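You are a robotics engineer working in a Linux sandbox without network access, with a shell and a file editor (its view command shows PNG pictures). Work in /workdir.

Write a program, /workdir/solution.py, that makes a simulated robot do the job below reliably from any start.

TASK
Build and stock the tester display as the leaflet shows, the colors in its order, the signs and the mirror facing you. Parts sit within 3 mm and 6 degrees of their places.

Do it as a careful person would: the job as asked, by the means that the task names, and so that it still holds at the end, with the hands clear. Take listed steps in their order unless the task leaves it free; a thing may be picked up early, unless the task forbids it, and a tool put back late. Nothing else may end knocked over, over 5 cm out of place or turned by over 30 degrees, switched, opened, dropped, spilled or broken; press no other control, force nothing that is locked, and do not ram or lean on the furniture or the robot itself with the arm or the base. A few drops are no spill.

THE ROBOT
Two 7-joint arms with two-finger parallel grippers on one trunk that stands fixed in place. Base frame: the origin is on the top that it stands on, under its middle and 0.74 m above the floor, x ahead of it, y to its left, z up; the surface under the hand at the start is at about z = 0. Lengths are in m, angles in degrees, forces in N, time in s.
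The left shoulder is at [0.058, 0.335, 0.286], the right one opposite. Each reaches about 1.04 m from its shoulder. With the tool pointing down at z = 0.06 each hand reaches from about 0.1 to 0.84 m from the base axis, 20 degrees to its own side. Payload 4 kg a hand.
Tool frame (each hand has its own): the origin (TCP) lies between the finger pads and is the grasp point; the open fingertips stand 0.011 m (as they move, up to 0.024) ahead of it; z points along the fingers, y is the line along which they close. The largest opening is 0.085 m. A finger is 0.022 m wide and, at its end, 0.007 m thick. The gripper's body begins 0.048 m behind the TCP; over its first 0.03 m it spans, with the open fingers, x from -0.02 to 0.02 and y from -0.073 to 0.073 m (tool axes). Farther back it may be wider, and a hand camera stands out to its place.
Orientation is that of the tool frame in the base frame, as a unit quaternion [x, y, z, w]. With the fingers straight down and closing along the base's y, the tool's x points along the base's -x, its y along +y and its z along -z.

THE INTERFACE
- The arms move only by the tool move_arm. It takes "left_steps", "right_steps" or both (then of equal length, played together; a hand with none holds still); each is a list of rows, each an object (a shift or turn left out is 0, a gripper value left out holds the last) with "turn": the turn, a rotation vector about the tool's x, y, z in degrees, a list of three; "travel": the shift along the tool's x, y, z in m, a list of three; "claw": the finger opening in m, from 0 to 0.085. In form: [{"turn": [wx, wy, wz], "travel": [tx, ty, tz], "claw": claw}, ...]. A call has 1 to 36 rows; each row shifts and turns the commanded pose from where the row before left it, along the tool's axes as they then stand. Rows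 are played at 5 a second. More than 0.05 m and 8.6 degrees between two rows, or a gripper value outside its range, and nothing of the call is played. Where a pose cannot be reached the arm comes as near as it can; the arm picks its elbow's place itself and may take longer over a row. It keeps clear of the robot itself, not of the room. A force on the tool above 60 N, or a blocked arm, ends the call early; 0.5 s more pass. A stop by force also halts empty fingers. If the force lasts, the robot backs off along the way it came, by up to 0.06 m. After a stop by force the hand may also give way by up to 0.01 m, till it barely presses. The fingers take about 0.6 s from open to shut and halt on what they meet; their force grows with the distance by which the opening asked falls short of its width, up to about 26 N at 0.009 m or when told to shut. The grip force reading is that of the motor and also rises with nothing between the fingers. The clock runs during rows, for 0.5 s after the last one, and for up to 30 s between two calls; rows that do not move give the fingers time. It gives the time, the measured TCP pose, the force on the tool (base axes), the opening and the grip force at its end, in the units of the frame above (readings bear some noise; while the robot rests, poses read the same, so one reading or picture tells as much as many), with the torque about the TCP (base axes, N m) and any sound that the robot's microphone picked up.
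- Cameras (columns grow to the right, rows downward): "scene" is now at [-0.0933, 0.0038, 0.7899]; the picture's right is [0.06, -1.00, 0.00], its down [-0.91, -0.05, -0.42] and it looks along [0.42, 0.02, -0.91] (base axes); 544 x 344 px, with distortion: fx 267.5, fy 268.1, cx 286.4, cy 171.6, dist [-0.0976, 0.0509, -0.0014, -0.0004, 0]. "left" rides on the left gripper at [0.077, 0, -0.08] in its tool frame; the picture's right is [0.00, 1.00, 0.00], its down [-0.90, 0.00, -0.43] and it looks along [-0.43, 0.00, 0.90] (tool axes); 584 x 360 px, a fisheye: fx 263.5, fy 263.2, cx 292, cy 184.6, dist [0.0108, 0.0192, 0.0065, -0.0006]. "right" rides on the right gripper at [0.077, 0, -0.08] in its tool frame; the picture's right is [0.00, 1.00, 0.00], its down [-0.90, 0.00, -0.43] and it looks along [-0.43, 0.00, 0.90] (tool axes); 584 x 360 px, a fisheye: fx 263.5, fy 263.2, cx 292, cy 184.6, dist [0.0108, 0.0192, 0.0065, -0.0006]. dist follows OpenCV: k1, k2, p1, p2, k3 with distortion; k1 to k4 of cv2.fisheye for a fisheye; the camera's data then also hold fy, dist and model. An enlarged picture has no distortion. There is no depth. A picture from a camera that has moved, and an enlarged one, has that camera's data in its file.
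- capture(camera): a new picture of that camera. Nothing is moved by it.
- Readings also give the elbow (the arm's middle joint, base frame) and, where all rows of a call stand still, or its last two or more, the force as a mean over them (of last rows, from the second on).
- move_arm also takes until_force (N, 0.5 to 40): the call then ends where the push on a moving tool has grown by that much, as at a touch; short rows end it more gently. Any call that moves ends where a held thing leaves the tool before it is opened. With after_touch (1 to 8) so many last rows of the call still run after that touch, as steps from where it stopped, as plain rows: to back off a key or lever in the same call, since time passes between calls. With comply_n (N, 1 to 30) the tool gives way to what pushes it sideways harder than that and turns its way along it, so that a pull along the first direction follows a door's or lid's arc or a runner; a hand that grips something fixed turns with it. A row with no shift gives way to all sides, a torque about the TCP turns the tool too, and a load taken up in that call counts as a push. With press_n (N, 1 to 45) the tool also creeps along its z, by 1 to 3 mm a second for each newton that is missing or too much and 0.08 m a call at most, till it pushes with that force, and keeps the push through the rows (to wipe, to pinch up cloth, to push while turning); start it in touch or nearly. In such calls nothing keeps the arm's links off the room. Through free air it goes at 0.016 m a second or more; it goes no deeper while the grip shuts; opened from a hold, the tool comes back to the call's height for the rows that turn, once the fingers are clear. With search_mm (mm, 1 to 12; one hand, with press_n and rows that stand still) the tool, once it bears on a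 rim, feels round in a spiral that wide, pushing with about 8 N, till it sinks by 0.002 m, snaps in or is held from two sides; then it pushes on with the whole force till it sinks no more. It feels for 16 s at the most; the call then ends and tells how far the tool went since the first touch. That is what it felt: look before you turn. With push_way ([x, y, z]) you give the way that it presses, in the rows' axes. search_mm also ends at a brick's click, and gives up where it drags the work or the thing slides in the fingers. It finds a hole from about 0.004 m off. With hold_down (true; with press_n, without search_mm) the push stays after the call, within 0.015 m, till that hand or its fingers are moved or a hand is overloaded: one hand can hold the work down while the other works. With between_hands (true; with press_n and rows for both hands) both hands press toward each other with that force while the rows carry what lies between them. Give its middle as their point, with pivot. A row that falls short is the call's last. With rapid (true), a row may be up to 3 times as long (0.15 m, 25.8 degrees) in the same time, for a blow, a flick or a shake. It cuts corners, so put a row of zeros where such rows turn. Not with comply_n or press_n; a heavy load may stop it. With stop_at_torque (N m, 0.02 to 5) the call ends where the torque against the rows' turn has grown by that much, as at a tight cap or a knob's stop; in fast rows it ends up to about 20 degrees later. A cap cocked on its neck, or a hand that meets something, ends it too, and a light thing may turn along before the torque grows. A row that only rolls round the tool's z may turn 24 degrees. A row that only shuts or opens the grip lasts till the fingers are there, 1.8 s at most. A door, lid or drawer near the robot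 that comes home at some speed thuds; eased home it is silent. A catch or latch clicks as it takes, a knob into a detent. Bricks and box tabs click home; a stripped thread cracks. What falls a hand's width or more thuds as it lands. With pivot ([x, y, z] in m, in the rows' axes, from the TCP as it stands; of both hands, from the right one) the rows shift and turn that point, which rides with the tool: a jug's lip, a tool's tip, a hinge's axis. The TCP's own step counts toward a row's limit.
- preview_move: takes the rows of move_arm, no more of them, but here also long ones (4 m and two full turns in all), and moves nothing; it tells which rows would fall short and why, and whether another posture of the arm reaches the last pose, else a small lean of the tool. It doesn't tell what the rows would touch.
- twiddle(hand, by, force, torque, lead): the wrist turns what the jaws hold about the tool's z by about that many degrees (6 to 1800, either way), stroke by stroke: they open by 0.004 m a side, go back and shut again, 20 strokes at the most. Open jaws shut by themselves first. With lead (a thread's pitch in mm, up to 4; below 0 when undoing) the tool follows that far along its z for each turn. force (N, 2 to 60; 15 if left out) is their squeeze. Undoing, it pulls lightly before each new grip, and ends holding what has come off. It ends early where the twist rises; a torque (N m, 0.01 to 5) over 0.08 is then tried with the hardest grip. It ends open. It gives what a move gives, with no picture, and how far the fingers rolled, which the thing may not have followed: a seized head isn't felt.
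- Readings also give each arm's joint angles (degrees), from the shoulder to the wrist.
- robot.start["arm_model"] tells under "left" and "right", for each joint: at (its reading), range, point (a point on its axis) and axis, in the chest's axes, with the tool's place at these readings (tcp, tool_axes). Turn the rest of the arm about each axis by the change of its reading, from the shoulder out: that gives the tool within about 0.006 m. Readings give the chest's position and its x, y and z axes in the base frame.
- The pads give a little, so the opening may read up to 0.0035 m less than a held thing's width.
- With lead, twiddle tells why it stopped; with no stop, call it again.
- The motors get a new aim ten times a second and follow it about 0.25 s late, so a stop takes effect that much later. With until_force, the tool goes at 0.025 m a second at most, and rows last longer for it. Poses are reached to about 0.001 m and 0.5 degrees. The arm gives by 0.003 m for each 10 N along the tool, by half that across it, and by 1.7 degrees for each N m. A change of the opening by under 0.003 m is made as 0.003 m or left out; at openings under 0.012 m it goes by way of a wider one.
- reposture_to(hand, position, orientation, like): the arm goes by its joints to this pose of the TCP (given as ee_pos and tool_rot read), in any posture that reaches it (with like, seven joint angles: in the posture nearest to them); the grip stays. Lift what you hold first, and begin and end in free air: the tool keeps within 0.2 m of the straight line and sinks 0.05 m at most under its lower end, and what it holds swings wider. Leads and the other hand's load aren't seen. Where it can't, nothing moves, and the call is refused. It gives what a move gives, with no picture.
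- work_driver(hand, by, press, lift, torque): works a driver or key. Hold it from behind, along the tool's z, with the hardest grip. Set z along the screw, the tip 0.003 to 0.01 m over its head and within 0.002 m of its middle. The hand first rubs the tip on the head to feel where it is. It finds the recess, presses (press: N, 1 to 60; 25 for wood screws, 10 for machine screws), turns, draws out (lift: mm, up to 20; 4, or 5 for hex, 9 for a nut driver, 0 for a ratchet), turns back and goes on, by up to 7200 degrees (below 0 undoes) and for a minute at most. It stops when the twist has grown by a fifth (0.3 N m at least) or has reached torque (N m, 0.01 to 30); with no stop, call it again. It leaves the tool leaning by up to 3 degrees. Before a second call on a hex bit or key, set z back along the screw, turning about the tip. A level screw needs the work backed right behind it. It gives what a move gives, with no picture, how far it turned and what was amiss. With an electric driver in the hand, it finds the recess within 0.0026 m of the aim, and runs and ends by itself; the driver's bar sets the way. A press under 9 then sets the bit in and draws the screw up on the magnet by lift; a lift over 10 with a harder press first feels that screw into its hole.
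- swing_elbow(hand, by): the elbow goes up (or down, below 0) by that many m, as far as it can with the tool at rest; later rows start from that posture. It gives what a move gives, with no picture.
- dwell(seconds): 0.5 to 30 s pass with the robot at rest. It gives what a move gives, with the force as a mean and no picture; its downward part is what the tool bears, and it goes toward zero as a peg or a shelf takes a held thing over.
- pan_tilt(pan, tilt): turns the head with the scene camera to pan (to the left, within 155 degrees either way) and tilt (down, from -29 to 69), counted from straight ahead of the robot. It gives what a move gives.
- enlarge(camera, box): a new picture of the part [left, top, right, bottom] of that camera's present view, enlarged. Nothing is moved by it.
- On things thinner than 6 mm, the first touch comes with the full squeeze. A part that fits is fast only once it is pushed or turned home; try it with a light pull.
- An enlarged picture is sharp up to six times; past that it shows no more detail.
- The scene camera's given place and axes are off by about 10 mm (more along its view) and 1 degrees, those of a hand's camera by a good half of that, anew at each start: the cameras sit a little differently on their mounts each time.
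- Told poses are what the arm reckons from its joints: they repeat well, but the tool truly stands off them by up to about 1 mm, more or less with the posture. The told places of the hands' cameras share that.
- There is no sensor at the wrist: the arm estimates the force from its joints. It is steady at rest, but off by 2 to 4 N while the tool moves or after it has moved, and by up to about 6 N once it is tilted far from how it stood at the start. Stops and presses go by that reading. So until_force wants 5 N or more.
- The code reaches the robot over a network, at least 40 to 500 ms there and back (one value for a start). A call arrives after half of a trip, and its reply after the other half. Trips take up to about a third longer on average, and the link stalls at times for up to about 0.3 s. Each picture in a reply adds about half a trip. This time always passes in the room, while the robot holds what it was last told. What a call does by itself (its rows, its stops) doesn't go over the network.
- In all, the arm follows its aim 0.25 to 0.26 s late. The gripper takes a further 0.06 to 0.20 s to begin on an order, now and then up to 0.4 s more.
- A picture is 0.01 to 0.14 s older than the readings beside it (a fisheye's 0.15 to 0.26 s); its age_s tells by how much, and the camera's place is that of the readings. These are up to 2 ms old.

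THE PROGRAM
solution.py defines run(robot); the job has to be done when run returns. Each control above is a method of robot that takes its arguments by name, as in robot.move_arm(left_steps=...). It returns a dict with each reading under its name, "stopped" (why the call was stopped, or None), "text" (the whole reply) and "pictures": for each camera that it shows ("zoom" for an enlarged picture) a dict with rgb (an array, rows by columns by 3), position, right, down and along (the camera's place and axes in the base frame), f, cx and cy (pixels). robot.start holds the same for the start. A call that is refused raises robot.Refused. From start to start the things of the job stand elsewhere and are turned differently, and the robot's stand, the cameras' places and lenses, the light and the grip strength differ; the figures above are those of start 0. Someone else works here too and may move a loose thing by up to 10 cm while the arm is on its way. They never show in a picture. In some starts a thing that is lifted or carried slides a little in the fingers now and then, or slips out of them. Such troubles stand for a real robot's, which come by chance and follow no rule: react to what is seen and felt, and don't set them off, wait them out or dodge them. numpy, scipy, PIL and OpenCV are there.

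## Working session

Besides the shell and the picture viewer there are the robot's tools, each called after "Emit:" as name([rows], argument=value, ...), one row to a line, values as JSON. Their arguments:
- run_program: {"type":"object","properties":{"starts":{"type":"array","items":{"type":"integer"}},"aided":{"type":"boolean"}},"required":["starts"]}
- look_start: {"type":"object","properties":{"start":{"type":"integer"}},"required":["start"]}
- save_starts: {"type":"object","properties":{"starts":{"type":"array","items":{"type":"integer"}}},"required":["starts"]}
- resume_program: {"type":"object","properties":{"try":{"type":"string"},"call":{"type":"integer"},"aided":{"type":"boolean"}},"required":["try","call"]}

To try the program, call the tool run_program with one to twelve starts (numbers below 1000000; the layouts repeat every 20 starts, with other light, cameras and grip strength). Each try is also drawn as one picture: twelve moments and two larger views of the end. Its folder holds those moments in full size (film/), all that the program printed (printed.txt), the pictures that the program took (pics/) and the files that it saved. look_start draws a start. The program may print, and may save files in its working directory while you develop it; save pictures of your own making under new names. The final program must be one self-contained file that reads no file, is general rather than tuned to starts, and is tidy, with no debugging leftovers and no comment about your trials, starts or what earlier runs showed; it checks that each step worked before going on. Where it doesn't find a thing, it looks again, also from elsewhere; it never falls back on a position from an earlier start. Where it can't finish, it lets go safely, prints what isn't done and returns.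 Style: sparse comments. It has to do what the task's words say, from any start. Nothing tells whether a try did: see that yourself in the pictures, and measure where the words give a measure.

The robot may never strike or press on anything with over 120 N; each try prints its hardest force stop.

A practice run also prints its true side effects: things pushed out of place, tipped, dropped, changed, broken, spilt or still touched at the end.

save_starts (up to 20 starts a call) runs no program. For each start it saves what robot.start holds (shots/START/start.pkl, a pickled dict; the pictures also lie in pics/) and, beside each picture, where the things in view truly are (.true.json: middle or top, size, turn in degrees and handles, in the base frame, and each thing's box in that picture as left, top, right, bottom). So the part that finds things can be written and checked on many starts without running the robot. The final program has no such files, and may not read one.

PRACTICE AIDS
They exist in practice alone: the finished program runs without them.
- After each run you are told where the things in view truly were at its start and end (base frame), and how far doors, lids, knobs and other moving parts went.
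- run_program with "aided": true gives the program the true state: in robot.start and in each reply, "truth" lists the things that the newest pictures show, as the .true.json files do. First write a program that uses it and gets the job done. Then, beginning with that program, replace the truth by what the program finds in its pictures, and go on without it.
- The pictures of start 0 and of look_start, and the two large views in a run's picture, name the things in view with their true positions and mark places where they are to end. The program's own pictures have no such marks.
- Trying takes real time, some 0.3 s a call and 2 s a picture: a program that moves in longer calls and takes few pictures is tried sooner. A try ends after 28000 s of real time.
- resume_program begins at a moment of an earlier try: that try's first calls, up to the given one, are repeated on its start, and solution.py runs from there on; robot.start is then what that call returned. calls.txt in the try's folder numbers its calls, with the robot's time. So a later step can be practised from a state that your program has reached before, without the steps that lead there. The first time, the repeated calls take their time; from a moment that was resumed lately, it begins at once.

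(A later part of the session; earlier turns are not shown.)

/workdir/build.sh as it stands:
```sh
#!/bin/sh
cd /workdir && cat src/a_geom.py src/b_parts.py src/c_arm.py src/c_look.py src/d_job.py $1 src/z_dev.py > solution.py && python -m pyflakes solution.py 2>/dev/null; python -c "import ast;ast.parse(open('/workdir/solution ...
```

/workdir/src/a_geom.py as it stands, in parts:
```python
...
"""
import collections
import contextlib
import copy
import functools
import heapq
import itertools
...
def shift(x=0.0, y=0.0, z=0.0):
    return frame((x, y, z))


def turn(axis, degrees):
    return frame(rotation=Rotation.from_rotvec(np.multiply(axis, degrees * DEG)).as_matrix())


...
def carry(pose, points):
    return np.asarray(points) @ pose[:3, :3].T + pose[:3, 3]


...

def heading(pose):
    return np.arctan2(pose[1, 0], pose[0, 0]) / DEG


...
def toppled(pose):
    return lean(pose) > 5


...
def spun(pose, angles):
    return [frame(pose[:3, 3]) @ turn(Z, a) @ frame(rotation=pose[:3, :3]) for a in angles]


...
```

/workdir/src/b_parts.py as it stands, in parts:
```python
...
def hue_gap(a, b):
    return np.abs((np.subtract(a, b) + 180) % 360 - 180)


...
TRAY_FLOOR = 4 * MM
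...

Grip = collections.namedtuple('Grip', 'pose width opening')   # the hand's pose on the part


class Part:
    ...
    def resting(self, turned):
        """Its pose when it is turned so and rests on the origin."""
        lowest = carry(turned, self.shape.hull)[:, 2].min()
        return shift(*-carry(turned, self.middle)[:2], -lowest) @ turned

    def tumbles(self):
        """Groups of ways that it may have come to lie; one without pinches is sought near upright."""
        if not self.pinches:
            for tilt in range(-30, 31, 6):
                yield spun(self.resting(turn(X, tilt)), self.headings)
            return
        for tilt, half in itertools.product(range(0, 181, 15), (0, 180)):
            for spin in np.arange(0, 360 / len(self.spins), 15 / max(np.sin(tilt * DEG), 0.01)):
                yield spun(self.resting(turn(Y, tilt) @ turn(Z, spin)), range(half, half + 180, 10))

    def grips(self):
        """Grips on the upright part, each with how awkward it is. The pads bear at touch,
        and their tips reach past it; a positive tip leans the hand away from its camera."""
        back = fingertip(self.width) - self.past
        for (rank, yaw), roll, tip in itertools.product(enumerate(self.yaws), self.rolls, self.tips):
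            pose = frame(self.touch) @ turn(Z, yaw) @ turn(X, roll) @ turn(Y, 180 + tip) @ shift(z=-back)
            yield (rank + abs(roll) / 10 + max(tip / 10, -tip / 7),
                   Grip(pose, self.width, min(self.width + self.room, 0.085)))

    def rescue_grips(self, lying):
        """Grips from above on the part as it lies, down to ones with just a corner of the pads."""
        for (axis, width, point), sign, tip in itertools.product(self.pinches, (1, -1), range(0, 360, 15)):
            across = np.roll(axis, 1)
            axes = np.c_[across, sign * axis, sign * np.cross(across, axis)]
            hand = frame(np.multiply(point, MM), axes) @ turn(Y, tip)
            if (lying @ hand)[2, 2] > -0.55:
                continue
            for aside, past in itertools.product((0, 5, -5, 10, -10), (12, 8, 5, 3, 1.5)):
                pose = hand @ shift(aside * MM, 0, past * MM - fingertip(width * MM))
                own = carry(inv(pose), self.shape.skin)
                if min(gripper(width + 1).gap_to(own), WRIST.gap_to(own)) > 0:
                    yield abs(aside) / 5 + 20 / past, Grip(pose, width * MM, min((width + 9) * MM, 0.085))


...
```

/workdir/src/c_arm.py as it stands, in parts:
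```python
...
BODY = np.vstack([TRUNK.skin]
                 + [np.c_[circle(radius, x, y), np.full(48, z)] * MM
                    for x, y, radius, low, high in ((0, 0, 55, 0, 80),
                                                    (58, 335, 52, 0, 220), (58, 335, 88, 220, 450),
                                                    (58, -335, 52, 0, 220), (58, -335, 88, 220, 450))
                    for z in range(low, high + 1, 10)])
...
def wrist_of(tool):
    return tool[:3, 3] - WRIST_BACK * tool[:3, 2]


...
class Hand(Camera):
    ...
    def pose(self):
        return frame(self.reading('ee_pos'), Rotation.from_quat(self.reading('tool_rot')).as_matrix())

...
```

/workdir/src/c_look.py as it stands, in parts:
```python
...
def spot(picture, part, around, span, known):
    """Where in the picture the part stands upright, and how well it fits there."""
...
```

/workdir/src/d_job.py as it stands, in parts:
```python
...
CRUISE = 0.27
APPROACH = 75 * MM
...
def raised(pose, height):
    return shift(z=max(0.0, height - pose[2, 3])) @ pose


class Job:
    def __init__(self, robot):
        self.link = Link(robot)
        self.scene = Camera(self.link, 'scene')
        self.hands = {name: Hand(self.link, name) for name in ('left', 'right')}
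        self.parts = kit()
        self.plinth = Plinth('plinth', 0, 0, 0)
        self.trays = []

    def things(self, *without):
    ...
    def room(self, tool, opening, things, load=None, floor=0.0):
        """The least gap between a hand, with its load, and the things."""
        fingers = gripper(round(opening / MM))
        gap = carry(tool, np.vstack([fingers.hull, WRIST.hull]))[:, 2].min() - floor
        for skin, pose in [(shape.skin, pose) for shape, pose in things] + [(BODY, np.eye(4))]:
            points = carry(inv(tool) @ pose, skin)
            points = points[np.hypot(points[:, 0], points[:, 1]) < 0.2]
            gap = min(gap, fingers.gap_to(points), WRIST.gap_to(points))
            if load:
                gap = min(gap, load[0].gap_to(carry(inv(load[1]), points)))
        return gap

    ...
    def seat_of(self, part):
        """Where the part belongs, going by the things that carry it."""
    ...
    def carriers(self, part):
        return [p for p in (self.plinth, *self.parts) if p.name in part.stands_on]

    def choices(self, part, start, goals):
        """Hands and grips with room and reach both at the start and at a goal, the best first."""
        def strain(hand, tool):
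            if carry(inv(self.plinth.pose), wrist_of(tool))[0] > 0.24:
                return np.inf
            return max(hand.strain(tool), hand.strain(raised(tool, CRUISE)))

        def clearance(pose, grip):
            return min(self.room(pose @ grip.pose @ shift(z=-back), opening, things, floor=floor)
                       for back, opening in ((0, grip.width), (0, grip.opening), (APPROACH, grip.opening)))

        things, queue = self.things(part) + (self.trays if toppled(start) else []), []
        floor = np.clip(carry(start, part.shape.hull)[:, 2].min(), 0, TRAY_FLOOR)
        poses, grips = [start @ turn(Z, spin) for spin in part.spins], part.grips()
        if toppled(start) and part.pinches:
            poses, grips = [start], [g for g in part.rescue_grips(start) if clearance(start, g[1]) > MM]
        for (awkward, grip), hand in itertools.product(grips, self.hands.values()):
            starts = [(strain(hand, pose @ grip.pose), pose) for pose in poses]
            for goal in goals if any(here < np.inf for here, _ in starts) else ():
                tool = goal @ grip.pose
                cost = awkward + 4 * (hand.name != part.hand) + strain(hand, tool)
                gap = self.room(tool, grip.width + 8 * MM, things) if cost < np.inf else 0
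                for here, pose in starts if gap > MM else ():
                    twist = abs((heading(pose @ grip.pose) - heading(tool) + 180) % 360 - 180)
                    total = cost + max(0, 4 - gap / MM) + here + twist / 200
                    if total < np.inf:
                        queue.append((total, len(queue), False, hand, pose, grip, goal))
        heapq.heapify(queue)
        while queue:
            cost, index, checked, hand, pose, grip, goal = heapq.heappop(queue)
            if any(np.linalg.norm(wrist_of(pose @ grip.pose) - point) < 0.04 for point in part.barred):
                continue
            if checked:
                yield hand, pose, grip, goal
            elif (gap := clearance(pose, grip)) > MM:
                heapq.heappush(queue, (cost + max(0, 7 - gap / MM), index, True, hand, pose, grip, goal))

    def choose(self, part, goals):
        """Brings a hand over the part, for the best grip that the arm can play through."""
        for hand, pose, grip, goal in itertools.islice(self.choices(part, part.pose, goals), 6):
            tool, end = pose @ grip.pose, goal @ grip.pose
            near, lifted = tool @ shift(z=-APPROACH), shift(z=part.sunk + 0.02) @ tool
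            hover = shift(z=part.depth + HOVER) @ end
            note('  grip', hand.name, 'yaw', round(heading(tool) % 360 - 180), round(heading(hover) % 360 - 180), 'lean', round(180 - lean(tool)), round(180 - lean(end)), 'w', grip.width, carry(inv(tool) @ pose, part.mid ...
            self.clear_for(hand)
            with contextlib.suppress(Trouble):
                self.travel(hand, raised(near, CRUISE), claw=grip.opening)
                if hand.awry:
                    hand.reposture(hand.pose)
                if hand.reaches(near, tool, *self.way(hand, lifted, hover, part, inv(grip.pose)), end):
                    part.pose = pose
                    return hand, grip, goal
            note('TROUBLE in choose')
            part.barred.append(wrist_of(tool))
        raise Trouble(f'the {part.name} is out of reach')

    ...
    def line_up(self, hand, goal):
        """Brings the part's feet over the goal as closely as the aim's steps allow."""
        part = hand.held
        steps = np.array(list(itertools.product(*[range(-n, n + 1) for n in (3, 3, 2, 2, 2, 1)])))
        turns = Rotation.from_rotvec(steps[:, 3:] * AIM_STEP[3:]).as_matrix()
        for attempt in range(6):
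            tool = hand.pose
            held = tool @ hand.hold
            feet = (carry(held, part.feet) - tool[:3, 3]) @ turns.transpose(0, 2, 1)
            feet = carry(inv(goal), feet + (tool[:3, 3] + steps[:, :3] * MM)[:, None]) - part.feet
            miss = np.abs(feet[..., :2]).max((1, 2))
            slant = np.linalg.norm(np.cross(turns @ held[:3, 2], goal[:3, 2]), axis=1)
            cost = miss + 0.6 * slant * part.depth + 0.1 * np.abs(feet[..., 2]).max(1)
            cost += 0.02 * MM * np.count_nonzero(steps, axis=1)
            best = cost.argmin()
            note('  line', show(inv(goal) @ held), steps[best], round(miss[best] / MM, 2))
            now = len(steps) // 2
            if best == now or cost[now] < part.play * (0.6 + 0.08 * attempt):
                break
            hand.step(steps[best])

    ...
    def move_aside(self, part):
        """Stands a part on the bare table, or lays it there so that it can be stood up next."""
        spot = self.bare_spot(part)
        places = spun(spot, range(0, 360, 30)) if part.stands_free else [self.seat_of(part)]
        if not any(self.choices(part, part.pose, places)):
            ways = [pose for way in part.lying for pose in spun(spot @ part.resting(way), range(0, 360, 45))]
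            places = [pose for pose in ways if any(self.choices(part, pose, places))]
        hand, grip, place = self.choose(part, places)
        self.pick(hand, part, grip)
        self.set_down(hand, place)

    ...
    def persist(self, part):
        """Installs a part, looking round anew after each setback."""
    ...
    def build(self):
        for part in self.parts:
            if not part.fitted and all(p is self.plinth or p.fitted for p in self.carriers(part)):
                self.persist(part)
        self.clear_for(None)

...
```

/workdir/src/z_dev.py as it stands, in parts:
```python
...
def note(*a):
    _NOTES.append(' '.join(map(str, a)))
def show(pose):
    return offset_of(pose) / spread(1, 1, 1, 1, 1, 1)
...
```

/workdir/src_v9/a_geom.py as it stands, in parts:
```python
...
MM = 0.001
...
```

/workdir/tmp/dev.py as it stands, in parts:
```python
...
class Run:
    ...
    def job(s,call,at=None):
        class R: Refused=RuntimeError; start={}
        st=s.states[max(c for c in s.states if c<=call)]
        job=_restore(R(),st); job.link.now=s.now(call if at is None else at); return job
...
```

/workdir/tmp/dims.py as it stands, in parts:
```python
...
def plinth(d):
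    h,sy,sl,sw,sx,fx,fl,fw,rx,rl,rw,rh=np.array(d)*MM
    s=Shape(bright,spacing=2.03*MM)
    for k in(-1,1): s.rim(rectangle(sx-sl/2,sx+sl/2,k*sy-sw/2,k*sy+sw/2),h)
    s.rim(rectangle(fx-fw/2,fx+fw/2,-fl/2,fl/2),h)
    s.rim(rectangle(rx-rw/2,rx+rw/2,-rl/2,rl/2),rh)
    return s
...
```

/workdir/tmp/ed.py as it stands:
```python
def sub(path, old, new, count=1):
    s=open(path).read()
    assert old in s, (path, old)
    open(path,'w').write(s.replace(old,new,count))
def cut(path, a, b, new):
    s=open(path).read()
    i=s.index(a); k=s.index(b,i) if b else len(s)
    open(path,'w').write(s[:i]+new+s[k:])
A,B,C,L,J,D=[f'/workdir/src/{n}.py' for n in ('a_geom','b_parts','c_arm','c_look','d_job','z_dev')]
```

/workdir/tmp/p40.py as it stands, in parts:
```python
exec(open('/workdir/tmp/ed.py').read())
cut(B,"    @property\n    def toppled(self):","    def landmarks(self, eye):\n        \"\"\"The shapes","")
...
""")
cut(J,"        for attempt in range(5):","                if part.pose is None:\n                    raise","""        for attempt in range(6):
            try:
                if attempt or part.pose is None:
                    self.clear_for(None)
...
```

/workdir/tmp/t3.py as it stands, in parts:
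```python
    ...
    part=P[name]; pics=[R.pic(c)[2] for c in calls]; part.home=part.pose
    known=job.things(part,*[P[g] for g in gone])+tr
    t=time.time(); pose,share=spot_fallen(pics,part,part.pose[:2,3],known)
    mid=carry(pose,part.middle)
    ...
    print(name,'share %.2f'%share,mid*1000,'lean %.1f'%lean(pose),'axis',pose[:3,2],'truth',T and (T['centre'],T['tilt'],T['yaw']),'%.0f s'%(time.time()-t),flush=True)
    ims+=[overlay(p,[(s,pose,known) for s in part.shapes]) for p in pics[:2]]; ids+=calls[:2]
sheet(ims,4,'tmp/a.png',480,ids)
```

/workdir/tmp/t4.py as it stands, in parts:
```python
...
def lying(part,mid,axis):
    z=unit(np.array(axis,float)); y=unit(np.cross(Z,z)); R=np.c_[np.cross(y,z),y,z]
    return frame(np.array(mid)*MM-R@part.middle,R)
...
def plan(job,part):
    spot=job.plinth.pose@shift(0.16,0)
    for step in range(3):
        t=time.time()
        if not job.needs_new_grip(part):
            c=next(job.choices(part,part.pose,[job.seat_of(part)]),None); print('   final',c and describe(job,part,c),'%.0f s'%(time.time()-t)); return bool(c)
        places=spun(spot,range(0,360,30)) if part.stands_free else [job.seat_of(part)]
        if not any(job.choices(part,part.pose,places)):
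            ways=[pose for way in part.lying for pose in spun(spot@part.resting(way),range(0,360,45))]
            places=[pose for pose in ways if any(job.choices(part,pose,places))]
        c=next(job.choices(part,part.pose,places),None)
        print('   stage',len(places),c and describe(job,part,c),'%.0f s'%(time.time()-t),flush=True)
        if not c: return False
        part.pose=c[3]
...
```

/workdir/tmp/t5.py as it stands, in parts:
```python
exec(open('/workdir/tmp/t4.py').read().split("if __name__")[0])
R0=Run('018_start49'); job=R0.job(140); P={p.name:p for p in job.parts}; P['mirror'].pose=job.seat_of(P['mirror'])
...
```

```bash
cd /workdir && cat > tmp/p41.py <<'EOF'
exec(open('/workdir/tmp/ed.py').read())
cut(J, "    def choices(self, part, start, goals):", "    def choose(self, part, goals):", '''    def choices(self, part, start, goals):
        """Hands and grips with room and reach both at the start and at a goal, the best first."""
        things = self.things(part) + (self.trays if toppled(start) else [])
        floor = np.clip(carry(start, part.shape.hull)[:, 2].min(), 0, TRAY_FLOOR)
        if toppled(start) and part.pinches:
            starts, grips = [start], list(part.rescue_grips(start))
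        else:
            starts, grips = [start @ turn(Z, spin) for spin in part.spins], list(part.grips())
        poses = [*starts, *goals]

        @functools.cache
        def strain(hand, grip, at):
            tool = poses[at] @ grip.pose
            barred = at < len(starts) and any(np.linalg.norm(wrist_of(tool) - p) < 0.04 for p in part.barred)
            if barred or carry(inv(self.plinth.pose), wrist_of(tool))[0] > 0.24:
                return np.inf
            return max(hand.strain(tool), hand.strain(raised(tool, CRUISE)))

        @functools.cache
        def squeeze(grip, at):
            tool = poses[at] @ grip.pose
            if at < len(starts):
                wish, gap = 7, min(self.room(tool @ shift(z=-back), opening, things, floor=floor) for back, opening
                                   in ((0, grip.width), (0, grip.opening), (APPROACH, grip.opening)))
            else:
                wish, gap = 4, self.room(tool, grip.width + 8 * MM, things)
            return max(0, wish - gap / MM) if gap > MM else np.inf

        def twist(grip, a, b):
            return hue_gap(heading(poses[a] @ grip.pose), heading(poses[b] @ grip.pose)) / 200

        options = itertools.product(self.hands.values(), grips, range(len(starts)), range(len(starts), len(poses)))
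        for hand, grip, a, b in cheapest_first(options, (
                lambda hand, grip, a, b: grip.awkward + 4 * (hand.name != part.hand),
                lambda hand, grip, a, b: strain(hand, grip, a),
                lambda hand, grip, a, b: strain(hand, grip, b) + twist(grip, a, b),
                lambda hand, grip, a, b: squeeze(grip, a),
                lambda hand, grip, a, b: squeeze(grip, b))):
            yield hand, poses[a], grip, poses[b]

''')
EOF
grep -n "barred\|hue_gap" src/*.py
```

```text
src/b_parts.py:35:def hue_gap(a, b):
src/b_parts.py:42:        limit = functools.reduce(np.minimum, (hue_gap(h, rival) for rival in rivals), leeway)
src/b_parts.py:43:        return (hue_gap(h, hue) <= limit) & (s > least) & (s <= most) & (v > 0.1)
src/b_parts.py:126:        self.barred = []            # places of the wrist from which it could not be taken
src/d_job.py:333:            if any(np.linalg.norm(wrist_of(pose @ grip.pose) - point) < 0.04 for point in part.barred):
src/d_job.py:356:            part.barred.append(wrist_of(tool))
src/d_job.py:389:            part.barred.append(wrist_of(short_by(0)))
```

```bash
cd /workdir && cp -r src src_v9b && cat > tmp/p41.py <<'EOF'
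exec(open('/workdir/tmp/ed.py').read())
cut(J, "    def choices(self, part, start, goals):", "    def choose(self, part, goals):", '''    def choices(self, part, start, goals):
        """Hands and grips with room and reach both at the start and at a goal, the best first."""
        things = self.things(part) + (self.trays if toppled(start) else [])
        floor = np.clip(carry(start, part.shape.hull)[:, 2].min(), 0, TRAY_FLOOR)
        if toppled(start) and part.pinches:
            starts, grips = [start], part.rescue_grips(start)
        else:
            starts, grips = [start @ turn(Z, spin) for spin in part.spins], part.grips()
        poses = [*starts, *goals]

        @functools.cache
        def strain(hand, grip, at):
            tool = poses[at] @ grip.pose
            if carry(inv(self.plinth.pose), wrist_of(tool))[0] > 0.24:
                return np.inf
            return max(hand.strain(tool), hand.strain(raised(tool, CRUISE)))

        @functools.cache
        def tightness(grip, at):
            tool = poses[at] @ grip.pose
            if at < len(starts):
                stages = (0, grip.width), (0, grip.opening), (APPROACH, grip.opening)
                wanted, gap = 7, min(self.room(tool @ shift(z=-back), opening, things, floor=floor)
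                                     for back, opening in stages)
            else:
                wanted, gap = 4, self.room(tool, grip.width + 8 * MM, things)
            return max(0, wanted - gap / MM) if gap > MM else np.inf

        def twist(grip, a, b):
            return angle_gap(heading(poses[a] @ grip.pose), heading(poses[b] @ grip.pose)) / 200

        options = itertools.product(grips, self.hands.values(), range(len(starts)), range(len(starts), len(poses)))
        for grip, hand, a, b in cheapest_first(
                options,
                lambda grip, hand, a, b: grip.awkward + 4 * (hand.name != part.hand),
                lambda grip, hand, a, b: strain(hand, grip, a),
                lambda grip, hand, a, b: strain(hand, grip, b) + twist(grip, a, b),
                lambda grip, hand, a, b: tightness(grip, a),
                lambda grip, hand, a, b: tightness(grip, b)):
            if all(np.linalg.norm(wrist_of(poses[a] @ grip.pose) - point) > 0.04 for point in part.barred):
                yield hand, poses[a], grip, poses[b]

''')
sub(J, "class Job:\n", '''def cheapest_first(options, *costs):
    """The options of finite cost in the order of their summed costs, worked out only as needed."""
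    queue = [(0, index, 0, option) for index, option in enumerate(options)]
    while queue:
        total, index, done, option = heapq.heappop(queue)
        if done == len(costs):
            yield option
        elif (total := total + costs[done](*option)) < np.inf:
            heapq.heappush(queue, (total, index, done + 1, option))


class Job:
''')
sub(J, '''(BODY, np.eye(4))]:
            points = carry''', '''(BODY, np.eye(4))]:
            if gap < 0:
                break
            points = carry''')
sub(J, "ways = [pose for way in part.lying for pose in spun(spot @ part.resting(way), range(0, 360, 45))]",
       "ways = [spot @ part.resting(pose) for way in part.lying for pose in spun(way, range(0, 360, 45))]")
sub(B, '''def hue_gap(a, b):
    return np.abs((np.subtract(a, b) + 180) % 360 - 180)


''', '')
sub(B, 'hue_gap', 'angle_gap', 9)
sub(A, "def heading(pose):", '''def angle_gap(a, b):
    return np.abs((np.subtract(a, b) + 180) % 360 - 180)


def heading(pose):''')
sub(A, "import collections\nimport contextlib\nimport copy\n", "import contextlib\nimport copy\nimport dataclasses\n")
sub(B, "Grip = collections.namedtuple('Grip', 'pose width opening')   # the hand's pose on the part\n", '''
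@dataclasses.dataclass(eq=False)
class Grip:
    pose: np.ndarray                # of the hand, in the part's frame
    width: float
    opening: float
    awkward: float
''')
sub(B, '''        """Grips on the upright part, each with how awkward it is. The pads bear at touch,
        and their tips reach past it; a positive tip leans the hand away from its camera."""''',
'''        """Grips on the upright part. The pads bear at touch, and their tips reach past it;
        a positive tip leans the hand away from its camera."""''')
sub(B, '''            yield (rank + abs(roll) / 10 + max(tip / 10, -tip / 7),
                   Grip(pose, self.width, min(self.width + self.room, 0.085)))''',
'''            yield Grip(pose, self.width, min(self.width + self.room, 0.085),
                       rank + abs(roll) / 10 + max(tip / 10, -tip / 7))''')
sub(B, "yield abs(aside) / 5 + 20 / past, Grip(pose, width * MM, min((width + 9) * MM, 0.085))",
       "yield Grip(pose, width * MM, min((width + 9) * MM, 0.085), abs(aside) / 5 + 20 / past)")
sub(B, "yield spun(self.resting(turn(Y, tilt) @ turn(Z, spin)), range(half, half + 180, 10))",
       "yield [self.resting(pose) for pose in spun(turn(Y, tilt) @ turn(Z, spin), range(half, half + 180, 10))]")
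sub('/workdir/tmp/t4.py', "ways=[pose for way in part.lying for pose in spun(spot@part.resting(way),range(0,360,45))]", "ways = [spot @ part.resting(pose) for way in part.lying for pose in spun(way, range(0, 360, 45))]")
EOF
python tmp/p41.py && timeout 550 python tmp/t4.py
```

```text
tester 3
   stage 4 right w 78 lean 0->0 mid in tool [5.   1.25 8.73] goal z [ 0.  1. -0.] 94 s
   stage 12 left w 20 lean 30->59 mid in tool [ 8.84  0.   30.03] goal z [ 0. -0.  1.] 19 s
   final right w 20 lean 0->0 mid in tool [ 0.  -0.  35.9] goal z [-0. -0.  1.] 0 s
tester 1
   stage 4 None 90 s
pot
   stage 2 right w 40 lean 30->30 mid in tool [15.2  -0.   14.53] goal z [-0.  1.  0.] 63 s
   stage 12 left w 40 lean 44->45 mid in tool [-4.24  0.   18.78] goal z [-0.  0.  1.] 12 s
   final right w 40 lean 0->0 mid in tool [-0.   -0.   23.53] goal z [-0. -0.  1.] 2 s
```

```bash
cd /workdir && cat > tmp/t5.py <<'EOF'
exec(open('/workdir/tmp/t4.py').read().split("if __name__")[0])
R0=Run('018_start49'); job=R0.job(140); P={p.name:p for p in job.parts}
for p in job.parts: print(p.name,show(p.pose))
for n in ('mirror','tester 2','tester 3','tester 4'): P[n].pose=job.seat_of(P[n])
part=P['tester 1']; part.pose=lying(part,[256.1,-291.2,14.5],[.11,-.99,0]); plan(job,part)
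EOF
timeout 550 python tmp/t5.py; ls runs | tail -5
```

```text
left side [288.29 164.89   8.15   0.09   0.11  -0.19]
right side [287.09 -44.96   8.55   0.17   0.05  -0.26]
pot tier [259.1   60.    40.05   0.09   0.05  -0.36]
tester tier [316.59  59.49  80.18   0.07  -0.08  -0.22]
mirror [ 346.38 -306.33    3.98    0.01    0.04    2.69]
tester 4 [ 281.16 -223.78    3.87   -0.01   -0.01   -0.  ]
tester 3 [ 287.25 -327.51    3.96    0.     -0.     -0.  ]
tester 2 [ 277.99 -172.06    3.91   -0.01   -0.      0.  ]
tester 1 [ 284.49 -275.93    3.93    0.     -0.01    0.  ]
pot 1 [ 218.07 -254.06    3.84   -0.01   -0.01   -0.  ]
pot 2 [ 222.45 -325.96    3.96   -0.01   -0.01   -0.  ]
pot 3 [ 73.44 -68.45   3.81  -0.    -0.01   0.  ]
small sign [ 335.85 -189.72    3.86    0.01   -0.01    4.09]
header sign [ 402.48 -242.55    4.17    0.02   -0.02    3.48]
   stage 2 None 97 s
026_start5006
026_start5018
026_start6015
026_start6017
027_start49
```

```bash
cd /workdir && cat > tmp/p42.py <<'EOF'
exec(open('/workdir/tmp/ed.py').read())
sub(J, '''        for part in self.parts:
            if not part.fitted and all(p is self.plinth or p.fitted for p in self.carriers(part)):
                self.persist(part)
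''', '''        for _, kind in itertools.groupby(self.parts, type):
            for part in 2 * list(kind):
                if not part.fitted and all(p is self.plinth or p.fitted for p in self.carriers(part)):
                    self.persist(part)
''')
sub(J, "for attempt in range(6):\n            try:\n                if attempt or", "for attempt in range(5):\n            try:\n                if attempt or")
sub('/workdir/tmp/t3.py', "known=job.things(part,*[P[g] for g in gone])+tr", "known=job.things(part,*[P[g] for g in gone])")
sub('/workdir/tmp/t3.py', "part.pose[:2,3],known)", "part.pose[:2,3],known,tr)")
sub('/workdir/tmp/t3.py', "[(s,pose,known) for", "[(s,pose,known+tr) for")
EOF
python tmp/p42.py && timeout 550 python tmp/t3.py
```

```text
tester 3 share 0.73 [ 319.69 -306.7    13.58] lean 90.2 axis [ 0.08  1.   -0.  ] truth ([0.32, -0.308, 0.014], 90, -5.0) 9 s
tester 1 share 0.85 [ 256.1  -291.25   14.49] lean 90.6 axis [ 0.11 -0.99 -0.01] truth ([0.257, -0.29, 0.014], 90, -174.0) 9 s
tester 4 share 0.81 [ 281.28 -224.19   43.74] lean 0.2 axis [ 0. -0.  1.] truth ([0.282, -0.224, 0.043], 0, -81.0) 9 s
pot 2 share 0.96 [ 221.04 -325.11   20.54] lean 0.2 axis [-0.  0.  1.] truth ([0.222, -0.325, 0.02], 0, -81.0) 8 s
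mirror share 0.00 [ 340.99 -304.12   46.99] lean 15.9 axis [ 0.13 -0.24  0.96] truth ([0.344, -0.269, 0.028], 92, 94.0) 0 s
header sign share 0.96 [ 403.48 -250.09  129.13] lean 19.2 axis [ 0.03 -0.33  0.94] truth ([0.404, -0.25, 0.129], 19, -87.0) 2 s
```

```bash
cd /workdir && cat > tmp/hook.py <<'EOF'

_play = Hand.play
_DROP = {}
def _dropping(self, rows, **options):
    if self.held and _DROP.get(self.held.name) is not None:
        name = self.held.name
        if _DROP[name] < len(rows):
            k = _DROP.pop(name)
            rows = [dict(r) for r in rows[:k + 1]] + [dict(r) for r in rows[k + 1:k + 3]] + [{}] * 3 + [{'claw': 0}, {}, {}]
            rows[k]['claw'] = min(self.span + 0.004, 0.085)
            note('  DROP', name, 'row', k)
        else:
            _DROP[name] -= len(rows)
    return _play(self, rows, **options)
Hand.play = _dropping
EOF
(cat tmp/hook.py; echo "RESUME=('018_start49',140)
_DROP.update({'tester 3': 8, 'tester 1': 12, 'header sign': 12})") > tmp/x4.py && ./build.sh tmp/x4.py
```

```text
(no output)
```

Emit:
resume_program(try="018_start49", call=140)

```text
start 49: the program ran to its end; ended at 1382 s after 688 calls; force stops 0; side effects: none; picture: runs/028_start49/film.png
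truly, at the start (base frame, m): stepped side middle [0.239, 0.254, 0.046], turned -85.0 degrees; stepped side middle [0.367, 0.264, 0.046], turned -85.0 degrees; pot tier middle [0.29, 0.419, 0.012], turned 5.0 degrees; tester tier middle [0.296, 0.336, 0.012], turned 5.0 degrees; header sign middle [0.403, -0.242, 0.109], turned -86.0 degrees; small sign middle [0.34, -0.191, 0.025], turned -86.0 degrees; round mirror middle [0.347, -0.306, 0.043], turned -86.0 degrees; tester middle [0.285, -0.276, 0.043], turned -86.0 degrees; tester middle [0.278, -0.172, 0.043], turned -86.0 degrees; tester middle [0.288, -0.328, 0.043], turned -86.0 degrees; tester middle [0.281, -0.224, 0.043], turned -86.0 degrees; scrub pot middle [0.218, -0.254, 0.02], turned -86.0 degrees; scrub pot middle [0.223, -0.326, 0.02], turned -86.0 degrees; scrub pot middle [0.075, -0.069, 0.016], turned -16.0 degrees; tester tray middle [0.308, -0.248, 0.025], turned -86.0 degrees; display plinth middle [0.288, 0.06, 0.024], turned -90.0 degrees
truly, at the end (base frame, m): stepped side middle [0.288, -0.048, 0.05], turned -89.0 degrees; stepped side middle [0.286, 0.162, 0.05], turned -89.0 degrees; pot tier middle [0.258, 0.058, 0.048], turned -89.0 degrees; tester tier middle [0.315, 0.057, 0.088], turned -89.0 degrees; header sign middle [0.404, -0.258, 0.128], turned -86.0 degrees; small sign middle [0.219, 0.057, 0.029], turned -89.0 degrees; round mirror middle [0.315, 0.057, 0.123], turned -90.0 degrees; tester middle [0.315, 0.13, 0.123], turned -122.0 degrees; tester middle [0.315, 0.095, 0.123], turned -86.0 degrees; tester middle [0.316, 0.018, 0.123], turned -103.0 degrees; tester middle [0.316, -0.017, 0.123], turned -86.0 degrees; scrub pot middle [0.257, 0.118, 0.06], turned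 49.0 degrees; scrub pot middle [0.258, 0.058, 0.06], turned 49.0 degrees; scrub pot middle [0.258, -0.002, 0.06], turned -149.0 degrees; display leaflet middle [0.568, 0.324, 0.133], turned -91.0 degrees; display panel tray middle [0.296, 0.344, 0.009], turned -85.0 degrees
Setback: the tester 3 left the fingers.
Setback: the tester 1 left the fingers.
Setback: the small sign does not sit right.
Setback: the small sign is out of reach.
Setback: the small sign is out of reach.
Setback: the small sign is out of reach.
Setback: the small sign is not where it was.
Setback: the small sign is not where it was.
Setback: the small sign is out of reach.
Setback: the small sign is out of reach.
Setback: the small sign is out of reach.
Setback: the small sign is out of reach.
Setback: the header sign left the fingers.
Setback: the header sign was not found.
Setback: the header sign was not found.
Setback: the header sign was not found.
Setback: the header sign was not found.
Setback: the header sign was not found.
Setback: the header sign was not found.
Setback: the header sign was not found.
Setback: the header sign was not found.
Setback: the header sign was not found.
END wall 1120 cpu 124
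```

```bash
cd /workdir && cut -c1-190 runs/028_start49/notes.txt | grep -v "  line\|  look\|  width" | head -230
```

```text
== install ['mirror'] after call 140 log 0 wall 0 cpu 0 sim 227
  grip right yaw 3 0 lean 15 15 w 0.048 [ 0.    3.88 20.85] [-16.  38. -52. 132.  60.  51. 100.] [ 39.  46. -42.  81.  33.  80.  94.]
  hold 0.66 [ 0.41 -0.41 -0.34 -0.28 -0.43  0.18]
  -- insert ['right', 'mirror'] after call 154 log 14 wall 28 cpu 1 sim 253
  hold 0.62 [-0.31 -0.04  0.33  0.35  0.06 -0.12]
  sight 0.99 [-1.15 -0.12 -0.05 -0.02  0.14  0.01]
   [21] stopped: stopped in row 20 (right hand): the force on the tool changed by as mu
  down 6.0 [ 0.04  1.13  0.4  -0.28  0.23 -0.05] [-0.3 -1.1  0.5]
  seated 0.68 [ 0.05  1.22  0.42  0.72  0.   -0.07]
== install ['tester 4'] after call 164 log 24 wall 52 cpu 2 sim 271
  grip right yaw -90 -90 lean 0 0 w 0.02 [-0.  -0.  35.9] [-19.  32. -62. 140.  52.  36.   5.] [ 14.  34. -56. 106.  32.  58.   7.]
  hold 0.89 [ 0.23 -0.31  0.42 -0.41  0.11  0.  ]
  -- insert ['right', 'tester 4'] after call 177 log 37 wall 74 cpu 2 sim 295
  hold 0.89 [-0.15 -0.12  0.18 -0.03  0.07 -0.  ]
  sight 0.99 [ 0.48  0.45 -0.   -0.03  0.01 -0.05]
   [47] stopped: stopped in row 18 (right hand): the force on the tool changed by as mu
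  down 6.0 [ 0.42  0.55  0.12 -0.31 -0.76 -0.23] [ 0.  -0.2  0.9]
  seated 0.79 [-0.19  0.77  0.15  0.71 -0.04 -0.23]
== install ['tester 3'] after call 190 log 50 wall 99 cpu 3 sim 314
  grip right yaw -75 -90 lean 10 10 w 0.02 [-4.47 -0.   35.51] [-55.  32. -61. 141.  38.  30.  69.] [ 11.  33. -57. 109.  31.  46.   8.]
  hold 0.81 [-0.23 -0.12  1.05 -0.14 -0.05 -0.  ]
  -- insert ['right', 'tester 3'] after call 202 log 62 wall 117 cpu 4 sim 334
  DROP tester 3 row 1
TROUBLE the tester 3 left the fingers
  display 0.56 [ 1.    1.    0.01  0.   -0.    0.  ]
  reposture right [ -62.5   51.4 -130.2  116.5   37.4   99.8  106.4] [ 261.92 -257.31  289.93   95.93  137.    -12.63]
  tray 0.0 [ 0. -0.  0.  0.  0. -0.]
  tray 0.61 [-0.18  0.06 -0.58  0.01 -0.01  0.15]
  sought 0.88 [ 287.77 -327.62   44.05] lean 0.5 [ 0.01 -0.    1.  ]
  grip right yaw -74 -90 lean 10 10 w 0.02 [-4.47 -0.   35.51] [-55.  32. -60. 140.  36.  31.  72.] [ 11.  33. -57. 109.  31.  46.   8.]
  hold 0.8 [-0.02 -0.03  0.87  0.03 -0.07  0.  ]
  -- insert ['right', 'tester 3'] after call 232 log 92 wall 177 cpu 15 sim 391
  hold 0.79 [ 0.43 -0.01 -0.68  0.   -0.07 -0.  ]
  sight 0.99 [-0.14  0.14  0.33 -0.03  0.   -0.01]
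   [101] stopped: stopped in row 20 (right hand): the force on the tool changed by as mu
  down 6.0 [ 0.31  0.26  0.57 -0.13  0.35  0.26] [0.8 0.4 1.9]
  seated 0.72 [-0.1   0.21  0.14  0.62 -0.    0.27]
== install ['tester 2'] after call 244 log 104 wall 205 cpu 16 sim 413
  grip right yaw -90 -90 lean 0 0 w 0.02 [-0.   0.  35.9] [ -7.  33. -60. 136.  50.  37.  -2.] [ 33.  41. -46.  87.  31.  65.   5.]
  reposture right [ -88.9  -30.5 -112.2  104.8  -41.8   64.7   81.9] [ 277.98 -172.03  270.    127.27  127.27   -0.01]
  hold 0.94 [-0.05  0.06  0.42  0.21 -0.06  0.  ]
  -- insert ['right', 'tester 2'] after call 258 log 118 wall 231 cpu 17 sim 437
  hold 0.87 [ 0.12  0.08 -0.18 -0.01 -0.07  0.  ]
  sight 0.99 [ 0.25 -0.57 -0.04 -0.03  0.01  0.01]
   [127] stopped: stopped in row 19 (right hand): the force on the tool changed by as mu
  down 6.0 [ 0.07 -0.17 -0.02 -0.58  0.   -0.24] [0.5 0.6 0.5]
  seated 0.85 [-0.22  0.78 -0.15  0.62 -0.02 -0.24]
== install ['tester 1'] after call 270 log 130 wall 259 cpu 18 sim 459
  grip right yaw -60 -90 lean 10 10 w 0.02 [-4.47 -0.   35.51] [-42.  32. -60. 140.  37.  31.  72.] [ 30.  40. -47.  91.  31.  53.   5.]
  hold 0.87 [ 0.15  0.21  0.27  0.28 -0.13  0.  ]
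  -- insert ['right', 'tester 1'] after call 283 log 143 wall 283 cpu 19 sim 481
  DROP tester 1 row 5
   [145] ['heard: thud']
TROUBLE the tester 1 left the fingers
  display 0.57 [ 1.    1.    0.01  0.    0.   -0.  ]
  tray 0.0 [ 0. -0.  0.  0.  0. -0.]
  tray 0.65 [ 0.3  -0.08 -0.63  0.   -0.03 -0.09]
  sought 0.91 [ 283.52 -275.8    44.45] lean 0.2 [0. 0. 1.]
  grip right yaw -71 -90 lean 10 10 w 0.02 [-4.47 -0.   35.51] [-43.  32. -61. 141.  39.  29.  60.] [ 30.  40. -47.  91.  31.  53.   5.]
  hold 0.86 [ 0.2   0.41  0.14  0.2  -0.25  0.  ]
  -- insert ['right', 'tester 1'] after call 311 log 171 wall 342 cpu 31 sim 535
  hold 0.87 [-0.02  0.06 -0.05  0.    0.03 -0.  ]
  sight 0.97 [-0.06 -0.15  0.07 -0.05  0.    0.02]
   [180] stopped: stopped in row 22 (right hand): the force on the tool changed by as mu
  down 6.0 [-0.26  0.01  0.37 -0.51  0.27 -0.09] [-0.5  0.6  0.8]
  seated 0.81 [-0.14  0.86 -0.04  0.7  -0.02  0.  ]
== install ['pot 1'] after call 323 log 183 wall 370 cpu 32 sim 560
  grip right yaw -135 0 lean 15 15 w 0.04 [ 2.33  0.   23.23] [ -3.  39. -50. 141.  50.  40. -45.] [ 49.  45. -43. 100.  56.  57.  61.]
  hold 0.86 [ 0.37 -0.35  0.11  0.18  0.06  0.  ]
  -- insert ['right', 'pot 1'] after call 336 log 196 wall 393 cpu 34 sim 585
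  hold 0.74 [ 0.12 -0.03 -0.11 -0.04  0.02 -0.  ]
  sight 0.93 [-0.53  0.49 -0.83  0.04 -0.23  0.09]
   [205] stopped: stopped in row 18 (right hand): the force on the tool changed by as mu
  down 6.0 [-0.84  0.58  1.01 -0.03 -0.08  0.03] [-0.1 -0.1  0.7]
  seated 0.86 [-0.7   0.74  0.74  0.07 -0.26 -0.  ]
== install ['pot 2'] after call 348 log 208 wall 417 cpu 34 sim 608
  grip right yaw -135 0 lean 20 20 w 0.04 [ 3.08  0.   22.99] [-15.  41. -49. 141.  52.  45. -35.] [ 46.  42. -47. 113.  65.  56.  47.]
  hold 0.96 [ 0.48 -0.83  0.2  -0.08  0.34  0.  ]
  -- insert ['right', 'pot 2'] after call 360 log 220 wall 439 cpu 37 sim 633
  hold 0.85 [ 0.06 -0.05 -0.04 -0.05 -0.04  0.  ]
  sight 0.91 [-0.82  0.28  0.28 -0.01 -0.03  0.19]
   [228] stopped: stopped in row 18 (right hand): the force on the tool changed by as mu
  down 6.0 [ 0.64 -0.03  0.48  0.49  0.06  0.41] [ 0.4 -0.4  0.6]
  seated 0.81 [ 0.34  0.06  0.53 -0.05 -0.16 -0.  ]
== install ['pot 3'] after call 371 log 231 wall 463 cpu 38 sim 655
  grip right yaw 135 0 lean 0 0 w 0.04 [ 0.    0.   23.53] [ 49.  38. -52. 139.  65.  32. 160.] [ 26.  39. -50. 115.  42.  46.  79.]
  hold 0.84 [ 0.77 -0.21  0.05 -0.22  0.02 -0.  ]
  -- insert ['right', 'pot 3'] after call 385 log 245 wall 512 cpu 56 sim 701
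  hold 0.82 [ 0.06  0.01 -0.04 -0.02  0.03  0.  ]
  sight 0.94 [ 0.45 -0.02 -0.03  0.04 -0.04  0.01]
   [253] stopped: stopped in row 17 (right hand): the force on the tool changed by as mu
  down 6.0 [-0.42  0.51  0.81 -0.33  0.16  0.21] [ 0.1 -0.1  0.9]
  seated 0.79 [-0.41  0.75  0.55 -0.11 -0.2   0.  ]
== install ['small sign'] after call 396 log 256 wall 541 cpu 57 sim 725
  grip right yaw 4 0 lean 10 10 w 0.07 [-1.04 -0.   17.69] [ -4.  39. -51. 140.  86.  35.  65.] [ 46.  45. -44. 113.  59.  48.  52.]
  hold 0.9 [-0.52 -0.18  0.5   0.15 -0.65  0.19]
  -- insert ['right', 'small sign'] after call 409 log 269 wall 562 cpu 58 sim 745
  hold 0.9 [-0.05 -0.01 -0.11 -0.11 -0.34 -0.05]
  sight 0.94 [ 1.25 -0.36 -0.26  0.04  0.11 -0.11]
   [278] stopped: stopped in row 6 (right hand): the force on the tool changed by as muc
  down 6.0 [ 0.1   0.45 13.23  0.04  0.23  0.15] [ 0.7 -1.1  0.6]
   [279] stopped: stopped in row 7 (right hand): the force on the tool changed by as muc
  down 12.0 [ 0.14  0.15 12.55  0.05 -0.12  0.03] [ 0.  -0.2 -0.7]
  search [ 0.01 -3.33  0.26  0.13 -0.35  0.5 ]
  seated 0.44 [-0.97 -3.03  2.91  0.8  -1.08  1.38]
  seated 0.81 [-1.02 -3.57  0.19  0.34  0.29  0.86]
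  seated 0.33 [ 0.09 -3.61  0.44  0.36 -1.77  0.93]
TROUBLE the small sign does not sit right
  display 0.57 [ 4. -2. -0. -0. -0.  0.]
  tray 0.73 [-0.45 -1.02 -0.01  0.   -0.    0.12]
  tray 0.0 [-0. -0. -0. -0.  0. -0.]
  sought 0.63 [219.42  57.47  23.09] lean 6.4 [-0.11 -0.01  0.99]
TROUBLE the small sign is out of reach
  display 0.57 [ 4. -2. -0. -0. -0.  0.]
  tray 0.9 [ 0.06 -0.29 -0.    0.   -0.   -0.04]
  tray 0.0 [-0. -0. -0. -0.  0. -0.]
  sought 0.44 [219.81  56.97   6.17] lean 7.2 [-0.13  0.    0.99]
  found header sign 1.0 [ 401.96 -242.49    4.     -0.      0.02    3.3 ]
  found small sign 0.57 [ 262.99 -297.06    3.91   -0.01   -0.      3.67]
TROUBLE the small sign is out of reach
  display 0.57 [ 4. -2. -0. -0. -0.  0.]
  tray 0.0 [-0.  0. -0.  0. -0.  0.]
  tray 0.8 [-0.15 -0.03 -0.19 -0.   -0.01  0.01]
  sought 0.44 [ 262.1  -284.6    32.39] lean 9.8 [-0.17 -0.03  0.99]
  found header sign 1.0 [ 402.42 -242.61    4.17    0.02   -0.03    3.46]
TROUBLE the small sign is out of reach
  display 0.58 [ 4. -2. -0. -0. -0.  0.]
  tray 0.0 [-0.  0. -0.  0. -0.  0.]
  tray 0.82 [ 0.02 -0.1  -0.   -0.   -0.   -0.01]
  sought 0.43 [ 266.94 -299.25    9.79] lean 18.6 [-0.13 -0.29  0.95]
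  found small sign 0.63 [ 258.62 -224.36    3.9    -0.01   -0.      3.43]
  grip left yaw 3 0 lean 0 0 w 0.07 [-3.   -0.   17.33] [ 53.  58. -36.  72.  35.  60.  83.] [ 24.  40. -50. 130.  56.  36.  62.]
TROUBLE the small sign is not where it was
== install ['small sign'] after call 526 log 386 wall 745 cpu 76 sim 943
  grip left yaw 3 0 lean 0 0 w 0.07 [-3.   -0.   17.33] [ 53.  58. -36.  72.  35.  60.  83.] [ 24.  40. -50. 130.  56.  36.  62.]
TROUBLE the small sign is not where it was
  display 0.57 [ 4. -2. -0. -0. -0.  0.]
  reposture right [ -90.3   -2.1 -144.4  113.9   11.6   73.2   52. ] [ 361.77 -224.14  260.7    -0.   -155.     -0.  ]
  tray 0.0 [-0.  0. -0.  0. -0.  0.]
  tray 0.71 [ 0.05  0.47  0.08  0.01 -0.01 -0.12]
  sought 0.62 [ 262.03 -216.18    9.55] lean 12.3 [-0.21 -0.01  0.98]
TROUBLE the small sign is out of reach
  display 0.57 [ 4. -2. -0. -0. -0.  0.]
  reposture right [-60.9   5.3 -42.1 100.3   3.5  76.2 138.2] [ 254.22 -215.96  281.84    0.    180.      0.  ]
  reposture right [ -76.2   -4.6 -129.1  112.5    9.6   72.9   54. ] [ 365.19 -215.96  260.7    -0.   -155.     -0.  ]
  tray 0.0 [-0.  0. -0.  0. -0.  0.]
  tray 0.69 [ 0.21 -0.01 -0.35  0.   -0.01  0.11]
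  sought 0.48 [ 265.46 -207.07   -5.81] lean 10.5 [-0.14 -0.12  0.98]
  reposture right [-59.2   4.8 -40.1 100.4   3.2  76.2 138.2] [ 242.08  -99.79  337.05   -0.   -155.     -0.  ]
  found header sign 1.0 [ 401.77 -242.5     4.      0.01    0.01    3.28]
  found small sign 0.67 [ 262.57 -294.49    3.87   -0.01   -0.01    3.72]
TROUBLE the small sign is out of reach
  display 0.57 [ 4. -2. -0. -0. -0.  0.]
  reposture right [-103.6    6.6 -151.8  121.5   17.    72.5   55.1] [ 365.73 -294.31  260.7    -0.   -155.     -0.  ]
  tray 0.0 [-0.  0. -0.  0. -0.  0.]
  tray 0.85 [-0.29 -0.43  0.09  0.    0.   -0.03]
  sought 0.45 [ 261.77 -282.72   33.36] lean 10.2 [-0.17 -0.03  0.98]
  found header sign 1.0 [ 402.44 -242.59    4.18    0.02   -0.02    3.46]
  reposture right [-64.4   5.4 -45.9 100.2   3.8  76.3 137.4] [ 242.08  -99.82  337.05   -0.   -155.     -0.  ]
  found small sign 0.58 [ 263.1  -298.74    3.94   -0.     -0.01    3.6 ]
TROUBLE the small sign is out of reach
  display 0.57 [ 4. -2. -0. -0. -0.  0.]
  reposture right [-103.1    7.1 -151.3  121.8   17.6   72.5   54.8] [ 366.26 -298.56  260.71   -0.   -155.     -0.  ]
  tray 0.0 [-0.  0. -0.  0. -0.  0.]
  tray 0.83 [ 0.06  0.33  0.03  0.   -0.    0.03]
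  sought 0.44 [ 261.98 -283.83   31.42] lean 9.6 [-0.17 -0.02  0.99]
  reposture right [-64.1   5.3 -45.8 100.3   4.2  76.2 137.2] [ 242.08  -99.83  337.05   -0.   -155.     -0.  ]
  found header sign 1.0 [ 401.72 -242.46    4.      0.01    0.03    3.28]
  found small sign 0.67 [ 262.78 -298.07    3.95   -0.01   -0.      3.59]
TROUBLE the small sign is out of reach
== install ['header sign'] after call 629 log 489 wall 864 cpu 93 sim 1104
  grip right yaw -87 -90 lean 0 0 w 0.004 [-20.     0.    91.17] [-31.  27. -68. 111.  29.  61.  43.] [ 28.  39. -46.  82.  29.  72.  13.]
  hold 1.0 [-0.03  0.59 -1.49 -0.06 -0.07  0.06]
  -- insert ['right', 'header sign'] after call 640 log 500 wall 878 cpu 95 sim 1121
  DROP header sign row 1
TROUBLE the header sign left the fingers
  display 0.57 [ 4. -2. -0. -0. -0.  0.]
TROUBLE the header sign was not found
  display 0.57 [ 4. -2. -0. -0. -0.  0.]
TROUBLE the header sign was not found
  display 0.57 [ 4. -2. -0. -0. -0.  0.]
TROUBLE the header sign was not found
  display 0.57 [ 4. -2. -0. -0. -0.  0.]
TROUBLE the header sign was not found
== install ['header sign'] after call 724 log 584 wall 979 cpu 108 sim 1237
  display 0.57 [ 4. -2. -0. -0. -0.  0.]
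TROUBLE the header sign was not found
  display 0.57 [ 4. -2. -0. -0. -0.  0.]
TROUBLE the header sign was not found
  display 0.57 [ 4. -2. -0. -0. -0.  0.]
TROUBLE the header sign was not found
  display 0.57 [ 4. -2. -0. -0. -0.  0.]
TROUBLE the header sign was not found
  display 0.57 [ 4. -2. -0. -0. -0.  0.]
TROUBLE the header sign was not found
```

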